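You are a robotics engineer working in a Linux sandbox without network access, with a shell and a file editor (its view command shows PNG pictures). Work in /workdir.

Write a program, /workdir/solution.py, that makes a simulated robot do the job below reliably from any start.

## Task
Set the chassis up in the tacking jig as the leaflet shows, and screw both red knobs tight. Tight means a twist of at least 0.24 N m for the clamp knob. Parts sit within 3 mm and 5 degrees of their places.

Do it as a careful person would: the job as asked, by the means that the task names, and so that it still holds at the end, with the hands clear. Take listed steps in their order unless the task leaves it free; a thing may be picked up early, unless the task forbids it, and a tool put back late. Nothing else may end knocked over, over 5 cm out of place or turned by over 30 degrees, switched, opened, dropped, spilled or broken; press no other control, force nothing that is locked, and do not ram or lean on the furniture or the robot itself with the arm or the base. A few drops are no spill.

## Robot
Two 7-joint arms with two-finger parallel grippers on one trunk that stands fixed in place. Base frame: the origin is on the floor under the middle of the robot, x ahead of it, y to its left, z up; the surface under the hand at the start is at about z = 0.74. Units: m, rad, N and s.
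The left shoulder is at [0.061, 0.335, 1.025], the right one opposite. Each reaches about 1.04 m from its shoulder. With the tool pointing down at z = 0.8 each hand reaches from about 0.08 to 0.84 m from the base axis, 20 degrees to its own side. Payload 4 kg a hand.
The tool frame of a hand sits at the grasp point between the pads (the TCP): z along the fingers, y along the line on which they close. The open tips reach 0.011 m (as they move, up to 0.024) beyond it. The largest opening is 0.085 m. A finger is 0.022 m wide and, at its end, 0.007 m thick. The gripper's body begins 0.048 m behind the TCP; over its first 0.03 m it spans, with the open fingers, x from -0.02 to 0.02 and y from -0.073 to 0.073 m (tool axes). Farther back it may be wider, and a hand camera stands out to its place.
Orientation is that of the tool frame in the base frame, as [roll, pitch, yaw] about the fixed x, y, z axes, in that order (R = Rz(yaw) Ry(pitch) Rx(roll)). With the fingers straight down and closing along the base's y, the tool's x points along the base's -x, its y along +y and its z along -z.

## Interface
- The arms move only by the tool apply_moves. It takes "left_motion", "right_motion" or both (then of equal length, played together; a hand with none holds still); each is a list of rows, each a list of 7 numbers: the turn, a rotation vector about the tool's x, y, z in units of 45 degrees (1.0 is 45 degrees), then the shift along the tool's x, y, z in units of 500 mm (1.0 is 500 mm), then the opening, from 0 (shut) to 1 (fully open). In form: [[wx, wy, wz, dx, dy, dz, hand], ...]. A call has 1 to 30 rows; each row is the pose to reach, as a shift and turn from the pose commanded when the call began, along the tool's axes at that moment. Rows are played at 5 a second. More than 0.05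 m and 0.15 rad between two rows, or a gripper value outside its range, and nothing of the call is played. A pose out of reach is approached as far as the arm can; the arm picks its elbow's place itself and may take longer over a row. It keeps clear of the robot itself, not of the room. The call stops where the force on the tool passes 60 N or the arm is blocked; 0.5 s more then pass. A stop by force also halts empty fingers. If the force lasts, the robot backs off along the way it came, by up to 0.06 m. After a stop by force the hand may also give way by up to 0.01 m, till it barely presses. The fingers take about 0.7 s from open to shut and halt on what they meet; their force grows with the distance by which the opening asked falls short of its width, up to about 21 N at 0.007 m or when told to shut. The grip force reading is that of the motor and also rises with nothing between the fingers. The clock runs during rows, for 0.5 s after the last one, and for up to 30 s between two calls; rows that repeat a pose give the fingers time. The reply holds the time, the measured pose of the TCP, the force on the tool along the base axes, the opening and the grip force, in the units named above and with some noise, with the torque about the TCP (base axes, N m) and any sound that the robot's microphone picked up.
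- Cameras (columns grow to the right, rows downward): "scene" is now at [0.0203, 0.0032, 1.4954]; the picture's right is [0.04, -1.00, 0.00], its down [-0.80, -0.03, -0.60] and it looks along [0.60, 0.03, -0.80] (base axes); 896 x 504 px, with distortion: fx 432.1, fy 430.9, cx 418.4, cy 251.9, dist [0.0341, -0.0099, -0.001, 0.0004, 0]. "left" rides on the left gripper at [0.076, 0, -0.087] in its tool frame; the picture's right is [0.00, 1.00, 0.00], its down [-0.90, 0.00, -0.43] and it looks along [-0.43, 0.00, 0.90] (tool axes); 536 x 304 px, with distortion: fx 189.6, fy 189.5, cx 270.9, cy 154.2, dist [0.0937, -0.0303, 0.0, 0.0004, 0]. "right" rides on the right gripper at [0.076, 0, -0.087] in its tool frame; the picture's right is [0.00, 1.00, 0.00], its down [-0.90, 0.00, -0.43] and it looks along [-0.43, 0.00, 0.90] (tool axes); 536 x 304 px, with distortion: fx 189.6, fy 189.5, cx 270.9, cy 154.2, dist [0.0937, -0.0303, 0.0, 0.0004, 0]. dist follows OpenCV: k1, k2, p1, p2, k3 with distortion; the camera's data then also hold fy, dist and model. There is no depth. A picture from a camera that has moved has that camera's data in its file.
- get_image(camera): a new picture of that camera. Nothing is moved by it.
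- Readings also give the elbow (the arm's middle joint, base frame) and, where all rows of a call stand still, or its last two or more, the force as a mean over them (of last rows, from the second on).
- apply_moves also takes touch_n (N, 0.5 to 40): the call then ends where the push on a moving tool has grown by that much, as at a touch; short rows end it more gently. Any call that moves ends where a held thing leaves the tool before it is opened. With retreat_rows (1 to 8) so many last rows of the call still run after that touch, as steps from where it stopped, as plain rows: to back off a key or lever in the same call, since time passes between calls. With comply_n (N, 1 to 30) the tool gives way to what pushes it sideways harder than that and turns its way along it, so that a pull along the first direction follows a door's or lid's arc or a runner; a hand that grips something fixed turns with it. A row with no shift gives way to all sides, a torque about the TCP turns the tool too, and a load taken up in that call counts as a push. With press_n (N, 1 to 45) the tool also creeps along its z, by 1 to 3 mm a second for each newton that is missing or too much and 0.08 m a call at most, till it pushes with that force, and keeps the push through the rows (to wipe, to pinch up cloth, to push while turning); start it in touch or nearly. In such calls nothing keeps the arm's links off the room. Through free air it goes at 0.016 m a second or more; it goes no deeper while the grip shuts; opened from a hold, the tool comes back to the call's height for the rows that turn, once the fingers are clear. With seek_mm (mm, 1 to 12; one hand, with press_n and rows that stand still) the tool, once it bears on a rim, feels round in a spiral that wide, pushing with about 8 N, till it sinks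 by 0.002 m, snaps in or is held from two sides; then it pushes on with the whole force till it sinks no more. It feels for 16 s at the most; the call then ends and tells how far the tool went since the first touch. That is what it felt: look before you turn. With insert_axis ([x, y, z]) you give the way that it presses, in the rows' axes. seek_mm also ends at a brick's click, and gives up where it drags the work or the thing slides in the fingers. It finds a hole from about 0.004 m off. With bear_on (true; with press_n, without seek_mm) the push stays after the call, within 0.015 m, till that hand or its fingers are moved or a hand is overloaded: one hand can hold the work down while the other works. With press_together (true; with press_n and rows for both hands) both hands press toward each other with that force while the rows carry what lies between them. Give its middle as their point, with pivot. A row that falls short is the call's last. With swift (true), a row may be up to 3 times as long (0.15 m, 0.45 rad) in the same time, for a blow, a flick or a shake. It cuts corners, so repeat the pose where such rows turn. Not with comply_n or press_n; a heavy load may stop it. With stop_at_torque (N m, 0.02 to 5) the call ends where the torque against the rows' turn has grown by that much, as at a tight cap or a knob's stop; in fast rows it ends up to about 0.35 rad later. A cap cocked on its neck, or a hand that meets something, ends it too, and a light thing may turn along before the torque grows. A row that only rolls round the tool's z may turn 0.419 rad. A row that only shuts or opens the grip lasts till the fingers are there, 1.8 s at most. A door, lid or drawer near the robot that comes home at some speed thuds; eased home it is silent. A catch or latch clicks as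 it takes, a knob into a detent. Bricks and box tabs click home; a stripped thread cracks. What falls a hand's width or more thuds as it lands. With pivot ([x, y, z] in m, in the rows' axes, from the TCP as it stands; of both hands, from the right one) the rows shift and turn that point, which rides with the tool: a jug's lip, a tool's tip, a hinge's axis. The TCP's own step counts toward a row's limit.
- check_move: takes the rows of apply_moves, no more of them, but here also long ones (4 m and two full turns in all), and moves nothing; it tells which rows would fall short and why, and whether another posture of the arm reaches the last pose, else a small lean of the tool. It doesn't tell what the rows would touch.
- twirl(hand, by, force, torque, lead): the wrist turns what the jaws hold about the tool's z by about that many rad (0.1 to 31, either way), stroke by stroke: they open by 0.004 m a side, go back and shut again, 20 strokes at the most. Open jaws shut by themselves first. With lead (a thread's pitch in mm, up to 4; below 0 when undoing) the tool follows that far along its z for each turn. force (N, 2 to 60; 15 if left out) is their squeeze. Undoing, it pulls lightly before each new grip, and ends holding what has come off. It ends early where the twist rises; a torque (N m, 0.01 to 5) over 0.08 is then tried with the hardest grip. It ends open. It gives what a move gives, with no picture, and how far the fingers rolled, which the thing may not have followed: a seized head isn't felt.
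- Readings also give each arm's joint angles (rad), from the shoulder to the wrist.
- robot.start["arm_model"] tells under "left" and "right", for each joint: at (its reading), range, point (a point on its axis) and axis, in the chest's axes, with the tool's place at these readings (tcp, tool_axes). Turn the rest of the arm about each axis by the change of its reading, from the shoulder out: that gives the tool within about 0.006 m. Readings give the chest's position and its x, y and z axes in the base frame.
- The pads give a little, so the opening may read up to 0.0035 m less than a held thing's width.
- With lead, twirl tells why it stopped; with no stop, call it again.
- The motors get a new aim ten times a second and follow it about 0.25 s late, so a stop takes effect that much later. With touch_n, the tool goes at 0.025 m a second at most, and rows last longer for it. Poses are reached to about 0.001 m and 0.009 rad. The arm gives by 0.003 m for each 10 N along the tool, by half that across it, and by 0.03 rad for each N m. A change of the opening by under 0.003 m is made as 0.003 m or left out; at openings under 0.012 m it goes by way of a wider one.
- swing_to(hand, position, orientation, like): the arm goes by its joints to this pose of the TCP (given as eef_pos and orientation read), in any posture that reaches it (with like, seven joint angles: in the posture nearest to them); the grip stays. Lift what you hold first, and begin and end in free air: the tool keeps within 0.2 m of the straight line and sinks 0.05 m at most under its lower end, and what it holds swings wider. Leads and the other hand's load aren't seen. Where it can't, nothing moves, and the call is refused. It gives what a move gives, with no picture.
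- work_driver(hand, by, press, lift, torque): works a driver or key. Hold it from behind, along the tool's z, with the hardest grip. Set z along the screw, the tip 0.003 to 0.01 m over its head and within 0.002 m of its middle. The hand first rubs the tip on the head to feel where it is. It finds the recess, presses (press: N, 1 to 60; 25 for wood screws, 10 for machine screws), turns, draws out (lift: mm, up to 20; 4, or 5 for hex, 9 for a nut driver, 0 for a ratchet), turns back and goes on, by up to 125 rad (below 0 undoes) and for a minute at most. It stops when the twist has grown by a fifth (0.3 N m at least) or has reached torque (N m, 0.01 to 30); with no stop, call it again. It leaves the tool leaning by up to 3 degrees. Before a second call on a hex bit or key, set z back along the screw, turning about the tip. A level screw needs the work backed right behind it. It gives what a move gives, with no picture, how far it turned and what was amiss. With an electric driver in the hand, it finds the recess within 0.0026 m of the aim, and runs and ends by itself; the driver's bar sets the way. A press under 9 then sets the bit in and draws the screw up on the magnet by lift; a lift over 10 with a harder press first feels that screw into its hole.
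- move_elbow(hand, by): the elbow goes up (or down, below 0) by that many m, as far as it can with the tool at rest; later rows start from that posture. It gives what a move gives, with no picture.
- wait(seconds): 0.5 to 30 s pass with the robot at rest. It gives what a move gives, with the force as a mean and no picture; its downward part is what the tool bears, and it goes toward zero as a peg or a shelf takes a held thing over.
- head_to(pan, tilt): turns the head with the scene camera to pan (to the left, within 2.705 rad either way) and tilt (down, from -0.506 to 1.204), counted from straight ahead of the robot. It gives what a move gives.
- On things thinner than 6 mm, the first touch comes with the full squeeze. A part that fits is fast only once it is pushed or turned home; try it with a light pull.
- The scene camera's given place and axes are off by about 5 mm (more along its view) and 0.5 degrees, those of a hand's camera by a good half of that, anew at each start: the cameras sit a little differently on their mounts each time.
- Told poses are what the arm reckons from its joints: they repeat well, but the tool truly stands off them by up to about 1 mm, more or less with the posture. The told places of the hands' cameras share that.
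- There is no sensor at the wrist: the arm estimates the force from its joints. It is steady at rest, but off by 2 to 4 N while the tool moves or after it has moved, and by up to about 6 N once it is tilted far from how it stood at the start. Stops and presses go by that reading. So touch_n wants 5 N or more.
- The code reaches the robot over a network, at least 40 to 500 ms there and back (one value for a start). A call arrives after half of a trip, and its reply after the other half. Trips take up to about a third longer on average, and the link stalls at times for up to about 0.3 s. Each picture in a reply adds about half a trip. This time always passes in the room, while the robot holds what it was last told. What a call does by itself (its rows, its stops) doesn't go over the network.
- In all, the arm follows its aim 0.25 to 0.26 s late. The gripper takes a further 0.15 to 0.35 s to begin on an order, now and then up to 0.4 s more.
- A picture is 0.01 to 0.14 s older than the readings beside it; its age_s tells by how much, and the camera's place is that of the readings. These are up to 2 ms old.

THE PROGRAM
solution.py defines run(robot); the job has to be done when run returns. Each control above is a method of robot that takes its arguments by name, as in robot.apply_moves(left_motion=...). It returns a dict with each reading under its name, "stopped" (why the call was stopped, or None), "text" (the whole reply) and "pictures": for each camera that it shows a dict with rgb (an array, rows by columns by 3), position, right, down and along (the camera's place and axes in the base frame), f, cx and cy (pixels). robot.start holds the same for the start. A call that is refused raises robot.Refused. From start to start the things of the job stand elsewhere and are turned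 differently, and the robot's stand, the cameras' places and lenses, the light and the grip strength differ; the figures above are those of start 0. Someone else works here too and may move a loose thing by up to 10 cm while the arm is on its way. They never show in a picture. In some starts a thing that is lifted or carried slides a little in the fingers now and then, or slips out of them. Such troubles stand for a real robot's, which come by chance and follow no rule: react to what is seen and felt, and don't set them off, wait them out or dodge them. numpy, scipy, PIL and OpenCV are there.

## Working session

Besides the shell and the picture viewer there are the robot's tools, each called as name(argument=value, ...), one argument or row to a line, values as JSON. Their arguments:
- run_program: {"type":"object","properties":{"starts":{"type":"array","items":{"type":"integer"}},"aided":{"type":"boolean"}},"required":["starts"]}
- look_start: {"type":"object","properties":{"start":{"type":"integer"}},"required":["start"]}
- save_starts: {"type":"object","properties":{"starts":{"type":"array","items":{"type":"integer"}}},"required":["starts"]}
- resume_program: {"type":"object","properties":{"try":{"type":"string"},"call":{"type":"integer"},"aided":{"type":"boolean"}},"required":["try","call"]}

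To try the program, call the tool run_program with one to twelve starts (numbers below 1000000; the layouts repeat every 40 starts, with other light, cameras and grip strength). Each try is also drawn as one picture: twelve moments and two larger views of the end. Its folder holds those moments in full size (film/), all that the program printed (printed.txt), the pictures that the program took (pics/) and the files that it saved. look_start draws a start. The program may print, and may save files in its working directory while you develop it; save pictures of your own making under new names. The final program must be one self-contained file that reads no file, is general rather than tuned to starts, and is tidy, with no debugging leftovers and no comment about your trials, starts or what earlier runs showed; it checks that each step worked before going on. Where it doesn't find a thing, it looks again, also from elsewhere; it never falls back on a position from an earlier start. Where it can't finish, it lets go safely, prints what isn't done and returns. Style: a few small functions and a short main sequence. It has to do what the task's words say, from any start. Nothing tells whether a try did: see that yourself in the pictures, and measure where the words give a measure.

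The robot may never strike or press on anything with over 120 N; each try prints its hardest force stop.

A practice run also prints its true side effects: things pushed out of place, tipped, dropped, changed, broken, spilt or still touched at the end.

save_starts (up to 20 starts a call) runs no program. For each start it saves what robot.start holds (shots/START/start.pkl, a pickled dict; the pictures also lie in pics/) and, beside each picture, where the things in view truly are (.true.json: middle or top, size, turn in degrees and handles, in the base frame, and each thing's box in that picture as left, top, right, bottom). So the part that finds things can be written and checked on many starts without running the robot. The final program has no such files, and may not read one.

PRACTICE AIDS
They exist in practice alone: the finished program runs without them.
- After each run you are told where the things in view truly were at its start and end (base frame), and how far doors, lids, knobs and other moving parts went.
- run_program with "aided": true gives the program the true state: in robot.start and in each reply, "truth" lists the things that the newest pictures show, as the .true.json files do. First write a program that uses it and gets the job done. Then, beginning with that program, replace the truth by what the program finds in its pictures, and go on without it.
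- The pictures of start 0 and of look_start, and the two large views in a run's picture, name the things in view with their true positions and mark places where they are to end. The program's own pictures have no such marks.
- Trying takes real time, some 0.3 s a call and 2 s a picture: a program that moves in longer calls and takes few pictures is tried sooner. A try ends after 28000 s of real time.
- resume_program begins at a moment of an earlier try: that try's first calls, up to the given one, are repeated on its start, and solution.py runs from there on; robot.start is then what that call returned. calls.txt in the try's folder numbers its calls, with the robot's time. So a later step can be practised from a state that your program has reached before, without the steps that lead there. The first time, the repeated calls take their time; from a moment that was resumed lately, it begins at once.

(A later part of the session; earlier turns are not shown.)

```bash
cd /workdir/dev; ls -la; wc -l p*.py; cat build.sh; cat p0_head.py p1_shapes.py
```

```text
total 392
drwxr-xr-x 4 agent agent  4096 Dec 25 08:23 .
drwxr-xr-x 8 agent agent  4096 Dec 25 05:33 ..
-rw-r--r-- 1 agent agent  3249 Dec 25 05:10 arm1.py
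drwxr-xr-x 2 agent agent  4096 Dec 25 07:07 bak013
drwxr-xr-x 2 agent agent  4096 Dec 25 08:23 bak016
-rwxr-xr-x 1 agent agent   296 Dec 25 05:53 build.sh
-rw-r--r-- 1 agent agent   469 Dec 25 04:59 cal0.pkl
-rw-r--r-- 1 agent agent  1900 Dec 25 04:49 core0.py
-rw-r--r-- 1 agent agent  1491 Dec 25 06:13 dbg.py
-rw-r--r-- 1 agent agent   169 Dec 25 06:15 ed.py
-rw-r--r-- 1 agent agent  4504 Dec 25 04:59 fitlib.py
-rw-r--r-- 1 agent agent  1546 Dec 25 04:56 geo.py
-rw-r--r-- 1 agent agent  2406 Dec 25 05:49 h.py
-rw-r--r-- 1 agent agent  6602 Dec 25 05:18 jigs.pkl
-rwxr-xr-x 1 agent agent   345 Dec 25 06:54 lg.sh
-rw-r--r-- 1 agent agent  2123 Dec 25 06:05 lk.py
-rw-r--r-- 1 agent agent  1129 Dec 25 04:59 m1.py
-rw-r--r-- 1 agent agent   531 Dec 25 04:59 m2.py
-rw-r--r-- 1 agent agent  1534 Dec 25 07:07 p0_head.py
-rw-r--r-- 1 agent agent  8474 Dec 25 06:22 p1_shapes.py
-rw-r--r-- 1 agent agent 11088 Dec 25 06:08 p2_vision.py
-rw-r--r-- 1 agent agent  5545 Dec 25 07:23 p3_arm.py
-rw-r--r-- 1 agent agent  7048 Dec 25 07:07 p4_find.py
-rw-r--r-- 1 agent agent  8616 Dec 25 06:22 p5_plan.py
-rw-r--r-- 1 agent agent  4676 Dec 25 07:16 p6_move.py
-rw-r--r-- 1 agent agent  7605 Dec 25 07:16 p7_survey.py
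-rw-r--r-- 1 agent agent 17944 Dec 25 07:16 p8_work.py
-rw-r--r-- 1 agent agent  2240 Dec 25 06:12 p9_debug.py
-rw-r--r-- 1 agent agent   573 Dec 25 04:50 show.py
-rw-r--r-- 1 agent agent  3005 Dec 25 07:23 smoke.py
-rw-r--r-- 1 agent agent 69219 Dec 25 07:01 solution_013.py
-rw-r--r-- 1 agent agent 74770 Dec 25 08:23 solution_016.py
-rw-r--r-- 1 agent agent   909 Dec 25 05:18 t1.py
-rw-r--r-- 1 agent agent  2093 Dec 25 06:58 t10.py
-rw-r--r-- 1 agent agent  1522 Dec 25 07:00 t11.py
-rw-r--r-- 1 agent agent  1200 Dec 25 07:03 t12.py
-rw-r--r-- 1 agent agent   750 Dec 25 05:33 t2.py
-rw-r--r-- 1 agent agent  1379 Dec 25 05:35 t3.py
-rw-r--r-- 1 agent agent  2231 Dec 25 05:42 t4.py
-rw-r--r-- 1 agent agent   729 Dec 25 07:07 t4b.py
-rw-r--r-- 1 agent agent   777 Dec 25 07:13 t4c.py
-rw-r--r-- 1 agent agent  1656 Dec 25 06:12 t5.py
-rw-r--r-- 1 agent agent   825 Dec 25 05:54 t6.py
-rw-r--r-- 1 agent agent   437 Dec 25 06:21 t7.py
-rw-r--r-- 1 agent agent   779 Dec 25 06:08 t8.py
-rw-r--r-- 1 agent agent   380 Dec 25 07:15 t9.py
-rw-r--r-- 1 agent agent  2028 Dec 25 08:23 x_fine.py
-rw-r--r-- 1 agent agent  1852 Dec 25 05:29 x_survey.py
   75 p0_head.py
  160 p1_shapes.py
  219 p2_vision.py
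  109 p3_arm.py
  146 p4_find.py
  164 p5_plan.py
  105 p6_move.py
  139 p7_survey.py
  362 p8_work.py
   28 p9_debug.py
 1507 total
#!/bin/sh
# build.sh: debug build; build.sh final: strips the #DBG lines
cd /workdir/dev
if [ "$1" = final ]; then cat p[0-8]_*.py | grep -v '#DBG' > ../solution.py; else cat p[0-9]_*.py > ../solution.py; fi
python -c "import ast;ast.parse(open('../solution.py').read())" && wc -l ../solution.py
import collections
import contextlib
import functools

import cv2
import numpy as np
from scipy.spatial.transform import Rotation

X, Y, Z = np.eye(3)
DEG = np.pi / 180
MM = 0.001


class Trouble(Exception):
    """A step did not work out; the caller may look again and repeat it."""


# ---------------------------------------------------------------- poses

def turn(vector):
    return cv2.Rodrigues(np.asarray(vector, float))[0]


def turn_of(R):
    return Rotation.from_matrix(R).as_rotvec()


def pose(at=(0, 0, 0), R=np.eye(3)):
    T = np.eye(4)
    T[:3, :3], T[:3, 3] = R, at
    return T


def flat(x, y, z, yaw=0.0):
    return pose((x, y, z), turn(yaw * Z))


def inverse(T):
    return pose(-T[:3, :3].T @ T[:3, 3], T[:3, :3].T)


def apply(T, points):
    return np.asarray(points) @ T[:3, :3].T + T[:3, 3]


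def shifted(T, by):
    return pose(T[:3, 3] + by, T[:3, :3])


def yaw_of(T):
    return np.arctan2(T[1, 0], T[0, 0])


def tilt_of(T):
    return np.arccos(np.clip(T[2, 2], -1, 1))


def unit(v):
    return v / (np.linalg.norm(v, axis=-1, keepdims=True) + 1e-12)


def wrap(angle):
    return (angle + np.pi) % (2 * np.pi) - np.pi


def tool_axes(heading, lean=(0, 0, 0)):
    """Fingers down with the camera on the side of `heading`, then leaned by a level turn."""
    return turn(lean) @ turn(heading * Z) @ np.diag([1.0, -1.0, -1.0])


def heading_and_lean(R):
    axis = np.cross(-Z, R[:, 2])
    lean = unit(axis) * np.arctan2(np.linalg.norm(axis), -R[2, 2])
    return yaw_of(turn(-lean) @ R), lean


# ---------------------------------------------------------------- shapes, drawn in mm
# An edge is a row: point, tangent, outward direction, contrast (+1 lighter inside, -1 darker, 0 either).

def line(a, b, out, contrast=0, step=5):
    a, b = np.array(a) * MM, np.array(b) * MM
    n = int(max(np.linalg.norm(b - a) / (step * MM), 2))
    along = (np.arange(n)[:, None] + 0.5) / n
    return np.c_[a + (b - a) * along, np.tile([*unit(b - a), *out, contrast], (n, 1))]


def ring(x, y, z, radius, contrast=0, n=20):
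    angle = np.arange(n)[:, None] * 2 * np.pi / n
    out = np.cos(angle) * X + np.sin(angle) * Y
    return np.c_[([x, y, z] + radius * out) * MM, np.cross(Z, out), out, np.full(n, contrast)]


def frame(x, y, z, hx, hy, contrast=0, step=5):
    return np.vstack([line((x - hx, y + s * hy, z), (x + hx, y + s * hy, z), s * Y, contrast, step) for s in (-1, 1)] +
                     [line((x + s * hx, y - hy, z), (x + s * hx, y + hy, z), s * X, contrast, step) for s in (-1, 1)])


def carried(T, edges):
    R = T[:3, :3].T
    return np.c_[apply(T, edges[:, :3]), edges[:, 3:6] @ R, edges[:, 6:9] @ R, edges[:, 9]]


def box(hx, hy, z0, z1, x=0, y=0):
    return (x, y, (z0 + z1) / 2, hx, hy, abs(z1 - z0) / 2, False)


def rod(radius, z0, z1, x=0, y=0):
    return (x, y, (z0 + z1) / 2, radius, radius, (z1 - z0) / 2, True)


class Shape:
    """Boxes and upright rods, with the edges by which a camera knows them."""

    def __init__(self, solids, marks=(), outlined=False, spacing=4):
        self.solids = [(np.array(s[:3]) * MM, np.array(s[3:6]) * MM, s[6]) for s in solids]
        self.marks = np.vstack([np.zeros((0, 10)), *marks])
        self.outlined = outlined
        self.skins = [self.skin(*solid, spacing * MM) for solid in self.solids]
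        self.cloud = np.vstack(self.skins)
        self.height = self.cloud[:, 2].max()
        self.middle = Z * self.height / 2
        self.radius = np.linalg.norm(self.cloud[:, :2], axis=1).max()

    @staticmethod
    def skin(middle, half, is_rod, spacing):
        axes = [np.linspace(-1, 1, int(np.ceil(2 * h / spacing)) + 1) for h in half]
        grid = np.stack(np.meshgrid(*axes), -1).reshape(-1, 3)
        grid = grid[abs(grid).max(1) == 1]
        if is_rod:
            grid[:, :2] = unit(grid[:, :2]) * abs(grid[:, :2]).max(1, keepdims=True)
        return middle + grid * half

    def blocks(self, points, eye, margin=-0.15 * MM):
        """Which of the sight lines from the points to the eye pass through the shape."""
        way = eye - points
        way[abs(way) < 1e-9] = 1e-9
        hit = np.zeros(len(points), bool)
        for middle, half, is_rod in self.solids:
            p, half = points - middle, half + margin
            t = np.sort([(-half - p) / way, (half - p) / way], axis=0)
            enter, leave = np.maximum(t[0].max(1), 0), np.minimum(t[1].min(1), 1)
            if is_rod:
                a, b = (way[:, :2] ** 2).sum(1), (way[:, :2] * p[:, :2]).sum(1)
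                root = np.sqrt(np.maximum(b * b - a * ((p[:, :2] ** 2).sum(1) - half[0] ** 2), 0))
                enter, leave = np.maximum(enter, (-b - root) / a), np.minimum(leave, (root - b) / a)
            hit |= enter < leave
        return hit

    def outline(self, eye):
        """The edges along which the shape stands against its background."""
        edges = []
        for middle, half, is_rod in self.solids:
            (x, y, z), (hx, hy, hz) = middle / MM, half / MM
            if is_rod:
                edges += [ring(x, y, z + s * hz, hx, n=int(8 + 1.6 * hx)) for s in (-1, 1)]
                to_eye = (eye - middle) * (1, 1, 0)
                angle = np.arccos(min(half[0] / np.linalg.norm(to_eye), 1))
                for out in (turn(s * angle * Z) @ unit(to_eye) for s in (-1, 1)):
                    edges.append(line((x, y, z - hz) + hx * out, (x, y, z + hz) + hx * out, out, step=2))
            else:
                edges += [frame(x, y, z + s * hz, hx, hy, step=3) for s in (-1, 1)]
                edges += [line((x + s * hx, y + t * hy, z - hz), (x + s * hx, y + t * hy, z + hz), X, step=3)
                          for s in (-1, 1) for t in (-1, 1)]
        edges = np.vstack(edges)
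        across = unit(np.cross(edges[:, 3:6], edges[:, :3] - eye))
        behind = edges[:, :3] + 0.1 * unit(edges[:, :3] - eye)
        left, right = (self.blocks(behind + s * 0.8 * MM * across, eye, 0) for s in (1, -1))
        edges[:, 6:9] = np.where(left[:, None], -across, across)
        return edges[left != right]

    def edges(self, eye):
        edges = np.vstack([self.outline(eye), self.marks]) if self.outlined else self.marks
        return edges[~self.blocks(edges[:, :3], eye)]


def tip_length(gap):
    """How far the finger tips reach beyond the TCP at this opening."""
    return np.sqrt(0.057 ** 2 - (gap / 2 - 0.0055) ** 2) - 0.0323


@functools.cache
def gripper(gap_mm):
    """The pads and the rest of a hand, in the tool frame."""
    tip, inner = tip_length(gap_mm * MM) / MM, gap_mm / 2
    pads, rest = [], [box(20, 42, -100, -48), rod(40, -330, -100), box(10, 18, -118, -82, x=-45),
                      box(18, 15, -116, -83, x=82), box(25, 46, -165, -140, x=58)]
    for s in (-1, 1):
        pads += [box(11, 3.5, tip - 38, tip, y=s * (inner + 3.5)), box(8, 3, tip - 38, tip - 7, y=s * (inner + 9.5))]
        rest.append(box(14, 9, tip - 44, tip - 38, y=s * (inner + 10)))
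        for k in range(5):
            near, far = max(inner + 1 - k * inner / 4, 1), min(inner + 39 + 10 * k, 64 + 0.14 * gap_mm)
            rest.append(box(14 + min(4 * k, 6), (far - near) / 2, tip - 56 - 12 * k, tip - 44 - 12 * k, y=s * (far + near) / 2))
    return Shape(pads, spacing=5), Shape(rest, spacing=10)


def plate(tabs, body, notch):
    top = [line((s * notch, y, 38), (s * tabs, y, 38), y * Y, step=4) for s in (-1, 1) for y in (-1, 1)]
    ends = [line((x, -0.6, 38), (x, 0.6, 38), np.sign(x) * X) for x in (-tabs, tabs)]
    return Shape([box(tabs, 1, 19, 38), box(body, 1, 0, 19)], top + ends)


def channel_marks():
    marks = [ring(s * 48, s * 24, 2, 4.5) for s in (-1, 1)]
    marks += [line((s * 80, -46, 2), (s * 80, 46, 2), s * X) for s in (-1, 1)]
    for y, out in ((-50, -Y), (-48, Y), (48, -Y), (50, Y)):
        marks += [line((x - 20, y, 40), (x + 20, y, 40), out) for x in (-48, 0, 48)]
    return marks


SHAPES = {
    'jig': Shape([box(155, 75, -20, 0)] + [rod(4, 0, 80, x=s * 104) for s in (-1, 1)] +
                 [rod(7.5, 0, 5, s * 141, t * 61) for s in (-1, 1) for t in (-1, 1)],
                 [frame(0, 0, 0, 154.7, 74.7, step=8)] +
                 [ring(s * x, s * y, 0, 5.5, -1, 16) for s in (-1, 1) for x, y in ((134, 0), (48, 24))], spacing=5),
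    'rack': Shape([box(84, 92, 0, 16)], [frame(0, 0, 16, 84, 92, 1, 8)]),
    'block': Shape([box(105, 55, 0, 18)] + [box(5, 20, 18, 26, x, -25) for x in (26, 78)],
                   [frame(0, 0, 18, 105, 55, 1, 8)] + [ring(x, 28, 18, 5.5, -1, 12) for x in (-78, -26, 26, 78)]),
    'leaflet': Shape([box(212, 96, 0, 6, y=95)] + [box(212, 6, 20 * k, 20 * k + 24, y=6 + 11.5 * k) for k in range(13)],
                     [line((-210, 0, 4), (210, 0, 4), -Y, step=12)] +
                     [line((s * 210, 0, 4), (s * 210, 190, 4), s * X) for s in (-1, 1)], spacing=500),
    'bin': Shape([box(68, 102, 0, 90)], [line((s * 63, -40, 85), (s * 63, 95, 85), s * X) for s in (-1, 1)] +
                 [line((-63, 95, 85), (63, 95, 85), Y, step=3)], spacing=500),
    'channel': Shape([box(80, 50, 0, 2)] + [box(80, 1, 0, 40, y=y) for y in (-49, 49)], channel_marks()),
    'wall': plate(54, 47.5, 3),
    'divider': plate(54, 47.5, 3),
    'spine': plate(78, 70.5, 0),
    'bar': Shape([box(55, 8, 0, 12)], [frame(0, 0, 12, 55, 8, step=3)], outlined=True),
    'strap': Shape([box(41, 12.5, 0, 10)], [frame(0, 0, 10, 41, 12.5, step=4)] + [ring(x, 0, 10, 5, -1) for x in (-1, 29)],
                   outlined=True),
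    'pin': Shape([rod(5, 0, 12), rod(8, 12, 20), rod(4, 20, 40), rod(2.6, 40, 44)], [ring(0, 0, 20, 8)], outlined=True),
    'boss': Shape([rod(8, 0, 16)], [ring(0, 0, z, r, c) for z in (0, 16) for r, c in ((8, 0), (4.4, -1))], outlined=True),
    'post': Shape([rod(5, 0, 12), rod(9, 12, 60), rod(3.7, 60, 68)], outlined=True),
    'washer': Shape([rod(11.5, 0, 4)], [ring(0, 0, 4, 11.3), ring(0, 0, 4, 4.7)], outlined=True),
    'knob': Shape([rod(8.5, 0, 8), rod(16, 8, 20)], [ring(0, 0, 20, 16), ring(0, 0, 20, 4, -1)], outlined=True),
}
```

```bash
cd /workdir/dev; cat p2_vision.py p3_arm.py
```

```text
# ---------------------------------------------------------------- pictures

def sample(image, uv):
    uv = uv.astype(np.float32)
    flat_uv = uv.reshape(-1, uv.shape[-2], 2)
    values = cv2.remap(image, flat_uv, None, cv2.INTER_LINEAR, borderMode=cv2.BORDER_CONSTANT)
    return values.reshape(uv.shape[:-1] + image.shape[2:])


def ramp(value, low, high):
    return np.clip((value - low) / (high - low), 0, 1).astype(np.float32)


class View:
    """One picture with its camera. `mount` is the camera's shift and turn from its told place."""

    def __init__(self, picture, mount=np.zeros(6), tool=None, gap=0.085):
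        u, _, vt = np.linalg.svd(np.array([picture['right'], picture['down'], picture['along']]).T)
        self.told, self.mount, self.tool, self.gap = pose(picture['position'], u @ vt), mount, tool, gap
        self.focal = np.array([picture['f'], picture.get('fy', picture['f'])])
        self.centre = np.array([picture['cx'], picture['cy']])
        self.dist = np.array(picture.get('dist', np.zeros(5)), float)
        self.rgb = picture['rgb'].astype(np.float32)
        self.size = np.array(self.rgb.shape[1::-1])

    @property
    def camera(self):
        return self.told @ pose(self.mount[:3], turn(self.mount[3:]))

    @property
    def eye(self):
        return self.camera[:3, 3]

    def project(self, points):
        q = apply(inverse(self.camera), points)
        x, y = np.moveaxis(q[..., :2] / np.maximum(q[..., 2:], 1e-3), -1, 0)
        r = np.minimum(x * x + y * y, 3.0)
        k1, k2, p1, p2, k3 = self.dist
        gain = 1 + r * (k1 + r * (k2 + r * k3))
        uv = [x * gain + 2 * p1 * x * y + p2 * (r + 2 * x * x), y * gain + p1 * (r + 2 * y * y) + 2 * p2 * x * y]
        return np.stack(uv, -1) * self.focal + self.centre

    def rays(self, uv):
        lens = np.c_[np.diag([*self.focal, 0])[:, :2], [*self.centre, 1]]
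        xy = cv2.undistortPoints(np.reshape(uv, (-1, 1, 2)).astype(float), lens, self.dist).reshape(-1, 2)
        return np.c_[xy, np.ones(len(xy))] @ self.camera[:3, :3].T

    def on_level(self, uv, z):
        rays = self.rays(uv)
        return self.eye + rays * ((z - self.eye[2]) / np.minimum(rays[:, 2:], -1e-3))

    def behind_hand(self, points, margin):
        if self.tool is None:
            return np.zeros(len(points), bool)
        pads, rest = gripper(round(self.gap / MM))
        points, eye = apply(inverse(self.tool), points), apply(inverse(self.tool), self.eye)
        eye = eye + 0.03 * unit(points - eye)
        return pads.blocks(points, eye, margin) | rest.blocks(points, eye, margin)

    def clear(self):
        """1 where the picture is not covered by the camera's own hand, else 0."""
        uv = np.stack(np.meshgrid(*(np.arange(1.5, n, 4) for n in self.size)), -1)
        covered = self.behind_hand(self.eye + self.rays(uv), 2 * MM).reshape(uv.shape[:2])
        return cv2.erode(cv2.resize(1 - covered.astype(np.float32), self.size), np.ones((5, 5))).round()

    def shows(self, points):
        return sample(self.clear, self.project(np.reshape(points, (-1, 3)))) > 0.99

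    def logs(self):
        """Log colours, counted from the grey of the bench."""
        logs = np.log(self.rgb + 8)
        pixels = logs[::4, ::4][self.clear[::4, ::4] > 0]
        pixels = pixels[np.ptp(pixels, axis=1) <= max(np.percentile(np.ptp(pixels, axis=1), 20), 0.2)]
        return logs - np.median(pixels[pixels.mean(1) <= np.percentile(pixels.mean(1), 70)], axis=0)

    def directions(self):
        """Edge directions as doubled angles, of length 1 where the edge is distinct."""
        gy, gx = np.gradient(cv2.GaussianBlur(np.log(self.rgb + 25), (0, 0), 0.5), axis=(0, 1))
        doubled = np.dstack([(gx * gx - gy * gy).mean(2), 2 * (gx * gy).mean(2)])
        return doubled / ((gx * gx + gy * gy).mean(2, keepdims=True) + 0.035 ** 2)

    def colours(self):
        """How much each pixel looks like each material, from 0 to 1."""
        light, warm, yellow = self.logs.mean(2), self.logs[..., 0] - self.logs[..., 1], self.logs[..., 1] - self.logs[..., 2]
        around = cv2.medianBlur(np.clip(128 + 60 * light, 0, 255).astype(np.uint8), 5) / np.float32(60)
        speckle = cv2.GaussianBlur(abs(light + 128 / 60 - around), (0, 0), 2)
        return {'blue': ramp(-warm - yellow, 0.25, 0.5),
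                'red': ramp(warm - 1.5 * abs(yellow), 0.12, 0.3),
                'copper': ramp(warm - 0.35 * yellow, 0.06, 0.2) * ramp(yellow, 0.15, 0.27),
                'brass': ramp(yellow - warm, 0.28, 0.42),
                'black': ramp(-light, 0.5, 0.9) * ramp(-abs(warm + yellow), -0.7, -0.4),
                'steel': ramp(speckle, 0.01, 0.05) * ramp(-abs(warm + yellow), -0.4, -0.2) * ramp(light, -1.0, -0.6)}


# ---------------------------------------------------------------- fitting edges

def find_edges(view, edges, reach):
    """Looks across each edge for the nearest strong step; gives normals, the steps' offsets and weights."""
    uv = view.project(edges[:, :3])
    along = unit(view.project(edges[:, :3] + 1e-4 * edges[:, 3:6]) - uv)
    normal = along[:, ::-1] * (1, -1)
    outward = view.project(edges[:, :3] + 1e-4 * edges[:, 6:9]) - uv
    normal[(outward * normal).sum(1) < 0] *= -1
    s = np.arange(-reach - 1, reach + 1.01, 0.5)
    spots = uv[:, None] + s[:, None] * normal[:, None]
    profile = sum(sample(view.rgb, spots + k * along[:, None]) for k in (-0.8, 0, 0.8)) / 3
    drop = profile[:, :-2] - profile[:, 2:]
    step = np.where(edges[:, 9:] == 0, np.sqrt((drop ** 2).mean(2)), drop.mean(2) * edges[:, 9:])
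    before, here, after = step[:, :-2], step[:, 1:-1], step[:, 2:]
    merit = np.sqrt(np.maximum(here, 0)) * (here >= before) * (here > after) * np.exp(-0.5 * (s[2:-2] / reach) ** 2)
    best = np.arange(len(uv)), merit.argmax(1)
    bend = np.minimum(before[best] - 2 * here[best] + after[best], -1e-6)
    offset = s[2:-2][best[1]] + np.clip(0.25 * (before[best] - after[best]) / bend, -0.5, 0.5)
    weight = np.clip((here[best] - 2.5) / 8, 0, 1) * (merit[best] > 0)
    return normal, (uv * normal).sum(1) + offset, weight


def fit(views, edges_of, points_of, start, spread, reaches):
    """Bends parameters until modelled edges lie on the pictures' edges.

    edges_of(x, view) gives the visible edges, points_of(x, view, points) carries them to the base frame.
    Returns the parameters and the share of edges that were found in their place.
    """
    x, share = np.array(start, float), 0.0
    for reach in reaches:
        rows = []
        for view in views:
            edges = edges_of(x, view)
            if len(edges) < 4:
                continue
            normal, target, weight = find_edges(view, carried(points_of(x, view), edges), reach)
            miss = [(view.project(apply(points_of(x + dx, view), edges[:, :3])) * normal).sum(1) - target
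                    for dx in (*np.diag(spread) * 1e-3, 0)]
            swell = 0.4 * (edges[:, 9] >= 0)  # blur makes an outline look a little too wide or too narrow
            rows.append(np.c_[(np.array(miss[:-1]) - miss[-1]).T * 1e3, swell, miss[-1], weight])
        if not rows:
            return x, 0.0
        rows = np.vstack(rows)
        J, miss, weight, step = rows[:, :-2], rows[:, -2], rows[:, -1], np.zeros(len(x) + 1)
        for scale in np.geomspace(0.6 * reach, max(0.15 * reach, 0.45), 6):
            w = weight / (1 + ((miss + J @ step) / scale) ** 2) ** 2 / 0.5 ** 2
            step = -np.linalg.solve(J.T @ (J * w[:, None]) + np.eye(len(step)), J.T @ (w * miss) + [*(x - start) / spread, 0])
        x = x + step[:-1] * spread
        share = np.mean((weight > 0.1) & (abs(miss + J @ step) < 0.8))
    return x, share


def visible_edges(kind, T, view, others=()):
    """The edges of a thing at T, in its own frame, that neither the hand nor other things hide."""
    edges = SHAPES[kind].edges(apply(inverse(T), view.eye))
    points = apply(T, edges[:, :3])
    uv = view.project(points)
    seen = ((uv > 6) & (uv < view.size - 6)).all(1) & ~view.behind_hand(points, 1.5 * MM)
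    for other in others:
        back = inverse(other.T)
        seen &= ~SHAPES[other.kind].blocks(apply(back, points), apply(back, view.eye))
    return edges[seen]


def fit_pose(kind, T, views, spread, reaches=(5, 3, 2, 2), others=(), axes=np.eye(3)):
    """Refines T by a shift and a turn in `axes`; spread gives their likely sizes in mm and degrees."""
    middle = apply(T, SHAPES[kind].middle)

    def placed(x, view=None):
        return pose(middle + axes @ x[:3], turn(axes @ x[3:])) @ pose(-middle) @ T

    spread = np.maximum(spread, 1e-3) * np.repeat([MM, DEG], 3)
    x, share = fit(views, lambda x, view: visible_edges(kind, placed(x), view, others), placed, np.zeros(6), spread, reaches)
    return placed(x), share


# ---------------------------------------------------------------- searching the bench

CELL = 3 * MM
BENCH = np.stack(np.meshgrid(np.arange(0.2, 1.2, CELL), np.arange(-0.75, 0.7, CELL), indexing='ij'), -1)


def level(z):
    return np.dstack([BENCH, np.full(BENCH.shape[:2], z)])


def edge_map(views, z):
    """Edge directions on the level z (as doubled angles), averaged over the views."""
    total, count = 0, 0.3
    for view in views:
        uv = view.project(level(z))
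        gray = cv2.GaussianBlur(np.log(sample(view.rgb, uv).mean(2) + 15), (0, 0), 0.7)
        valid = cv2.erode(sample(view.clear, uv), np.ones((5, 5))) > 0.99
        weight = valid * np.minimum(view.focal[0] * CELL / np.linalg.norm(level(z) - view.eye, axis=2) / 1.5, 1) ** 2
        gx, gy = np.gradient(gray)
        total = total + weight * (gx + 1j * gy) ** 2 / (gx * gx + gy * gy + 0.025 ** 2)
        count = count + weight
    return cv2.GaussianBlur(np.dstack([total.real / count, total.imag / count]).astype(np.float32), (0, 0), 0.8)


def search_bench(edges, views, z, yaws, allowed=1):
    """The best allowed place on the bench for level edges whose frame lies at height z, with its score."""
    heights = edges[:, 2].round(4)
    maps = {h: edge_map(views, z + h) for h in np.unique(heights)}
    half = int(np.linalg.norm(edges[:, :2], axis=1).max() / CELL) + 2
    best = (-1, None)
    for yaw in yaws:
        turned, score = carried(flat(0, 0, 0, yaw * DEG), edges), 0
        for h, directions in maps.items():
            chosen = turned[heights == h]
            doubled = (chosen[:, 6] + 1j * chosen[:, 7]) ** 2
            kernel = np.zeros((2 * half + 1, 2 * half + 1, 2), np.float32)
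            np.add.at(kernel, tuple((chosen[:, :2] / CELL + half).round().astype(int).T), np.c_[doubled.real, doubled.imag])
            score = score + sum(cv2.filter2D(directions[..., k], -1, kernel[..., k], borderType=cv2.BORDER_CONSTANT) for k in (0, 1))
        score = score * allowed / len(edges)
        cell = np.unravel_index(score.argmax(), score.shape)
        best = max(best, (score[cell], flat(*BENCH[cell], z, yaw * DEG)), key=lambda found: found[0])
    return best



# ---------------------------------------------------------------- arms

UPPER_ARM, FOREARM, WRIST_TO_TCP, REACH = 0.4208, 0.3143, 0.3095, 0.728
WIDE = 0.085
EASY_POSTURE = [-1.05, 0.57, -0.63, 1.52, 0.35, 1.17, 0.35]


class Arm:
    """One arm: where it is, what it can reach, and its plain moves."""

    def __init__(self, robot, side):
        self.robot, self.side, self.sign = robot, side, 1 if side == 'left' else -1
        self.shoulder = np.add(robot.start['chest position'], robot.start['arm_model'][side]['point'][1])
        self.home, self.parked = pose((0.44, self.sign * 0.62, 0.95), tool_axes(0)), False
        self.mount = np.zeros(6)
        self.load, self.hold = None, None
        self.read(robot.start)
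        self.aim, self.opening = self.T.copy(), min(self.gap, WIDE)
        self.tool_from_camera = inverse(View(robot.start['pictures'][side]).told) @ self.T

    def read(self, reply):
        def get(name):
            return np.array(reply[f'{self.side}_{name}'], float)
        self.T = pose(get('eef_pos'), Rotation.from_euler('xyz', get('orientation')).as_matrix())
        self.gap, self.joints = float(get('finger_gap')), get('joint angles')
        self.force, self.reply = get('ft_force'), reply  #DBG

    def wrist(self, T):
        return T[..., :3, 3] - WRIST_TO_TCP * T[..., :3, 2] - self.shoulder

    def elbow(self, T):
        wrist = self.wrist(T)
        reach = np.linalg.norm(wrist, axis=-1, keepdims=True)
        along = np.minimum((reach ** 2 + UPPER_ARM ** 2 - FOREARM ** 2) / (2 * reach), UPPER_ARM)
        return along * wrist / reach + np.sqrt(UPPER_ARM ** 2 - along ** 2) * unit(Z - wrist * wrist[..., 2:] / reach ** 2)

    def posture(self, T):
        """Shoulder-to-wrist distance, wrist bend and hand roll at tool poses, with the elbow up."""
        wrist = self.wrist(T)
        x, y, z = np.einsum('...i,...ij->j...', unit(wrist - self.elbow(T)), T[..., :3, :3])
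        return np.linalg.norm(wrist, axis=-1), np.arccos(np.clip(z, -1, 1)), np.arctan2(y, x)

    def elbow_lead(self, T):
        """How far the elbow is out from over the shoulder, where the arm may turn into its mirrored posture."""
        return (self.elbow(T) * unit(self.wrist(T) * (1, 1, 0))).sum(-1)

    def reaches(self, T, slack=0.0):
        reach, bend, roll = self.posture(T)
        return ((0.27 < reach) & (reach < REACH + 1e-4) & (18 * DEG - slack < bend) & (bend < 112 * DEG + slack / 2) &
                (abs(roll) < 142 * DEG + 2 * slack))

    def drawn_in(self, T):
        """T, moved level toward the shoulder if it lies beyond reach."""
        wrist = self.wrist(T)
        excess = np.linalg.norm(wrist[:2]) - np.sqrt(REACH ** 2 - wrist[2] ** 2)
        return shifted(T, -max(excess, 0) * unit(wrist * (1, 1, 0)))

    def between(self, A, B, step=0.04):
        """Rows from A to B that turn the hand the way round that its last joint allows."""
        (h0, l0), (h1, l1) = heading_and_lean(A[:3, :3]), heading_and_lean(B[:3, :3])
        rolled = -self.sign * self.joints[6] if A is self.aim else 0
        roll = rolled + wrap(self.posture(A)[2] - rolled)
        free = self.posture(B)[2] - roll
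        spin = free + wrap(h1 - h0 - free)
        n = int(max(np.linalg.norm(B[:3, 3] - A[:3, 3]) / step, np.hypot(spin, np.linalg.norm(l1 - l0)) / 0.125)) + 1
        return [self.drawn_in(pose(A[:3, 3] + (B[:3, 3] - A[:3, 3]) * t, tool_axes(h0 + spin * t, l0 + (l1 - l0) * t)))
                for t in np.arange(1, n + 1) / n]

    def call(self, control, aim, **arguments):
        """Calls a control that is to end at the aim; tells why the robot stopped it, if it did."""
        try:
            reply = getattr(self.robot, control)(**arguments)
        except self.robot.Refused as refusal:
            raise Trouble(f'the robot refused a move: {refusal}') from None
        self.read(reply)
        shift, twist = self.T[:3, 3] - aim[:3, 3], turn_of(self.T[:3, :3] @ aim[:3, :3].T)
        # The arm ends a little off its aim anyway; only a clear miss means that the commanded pose has changed.
        self.aim = pose(self.T[:3, 3] - shift * (abs(shift) < 0.7 * MM), turn(-twist * (abs(twist) < 0.007)) @ self.T[:3, :3])
        return reply['stopped']

    def play(self, path, **options):
        """Plays tool poses as rows; tells why the robot stopped them, if it did."""
        for poses in np.array_split(path, -(-len(path) // 24)):
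            steps = inverse(self.aim) @ poses
            rows = np.c_[turn_of(steps[:, :3, :3]) / (45 * DEG), steps[:, :3, 3] / 0.5, np.full(len(steps), self.opening / WIDE)]
            stopped = self.call('apply_moves', poses[-1], **{f'{self.side}_motion': rows.tolist()}, **options)
            if self.load and self.gap < MM:
                kind, self.load = self.load.kind, None
                raise Trouble(f'the {kind} slipped out of the fingers')
            if stopped:
                return stopped

    def move(self, T, step=0.04, **options):
        return self.play(self.between(self.aim, T, step), **options)

    def grip(self, opening):
        self.opening = min(opening, WIDE)
        self.play([self.aim])

    def swing_home(self):
        self.call('swing_to', self.home, hand=self.side, position=self.home[:3, 3].tolist(), orientation=[np.pi, 0, 0],
                  like=EASY_POSTURE)

    def look(self):
        view = View(self.robot.get_image(camera=self.side)['pictures'][self.side], self.mount, gap=self.gap)
        self.T = view.tool = view.told @ self.tool_from_camera
        return view
```

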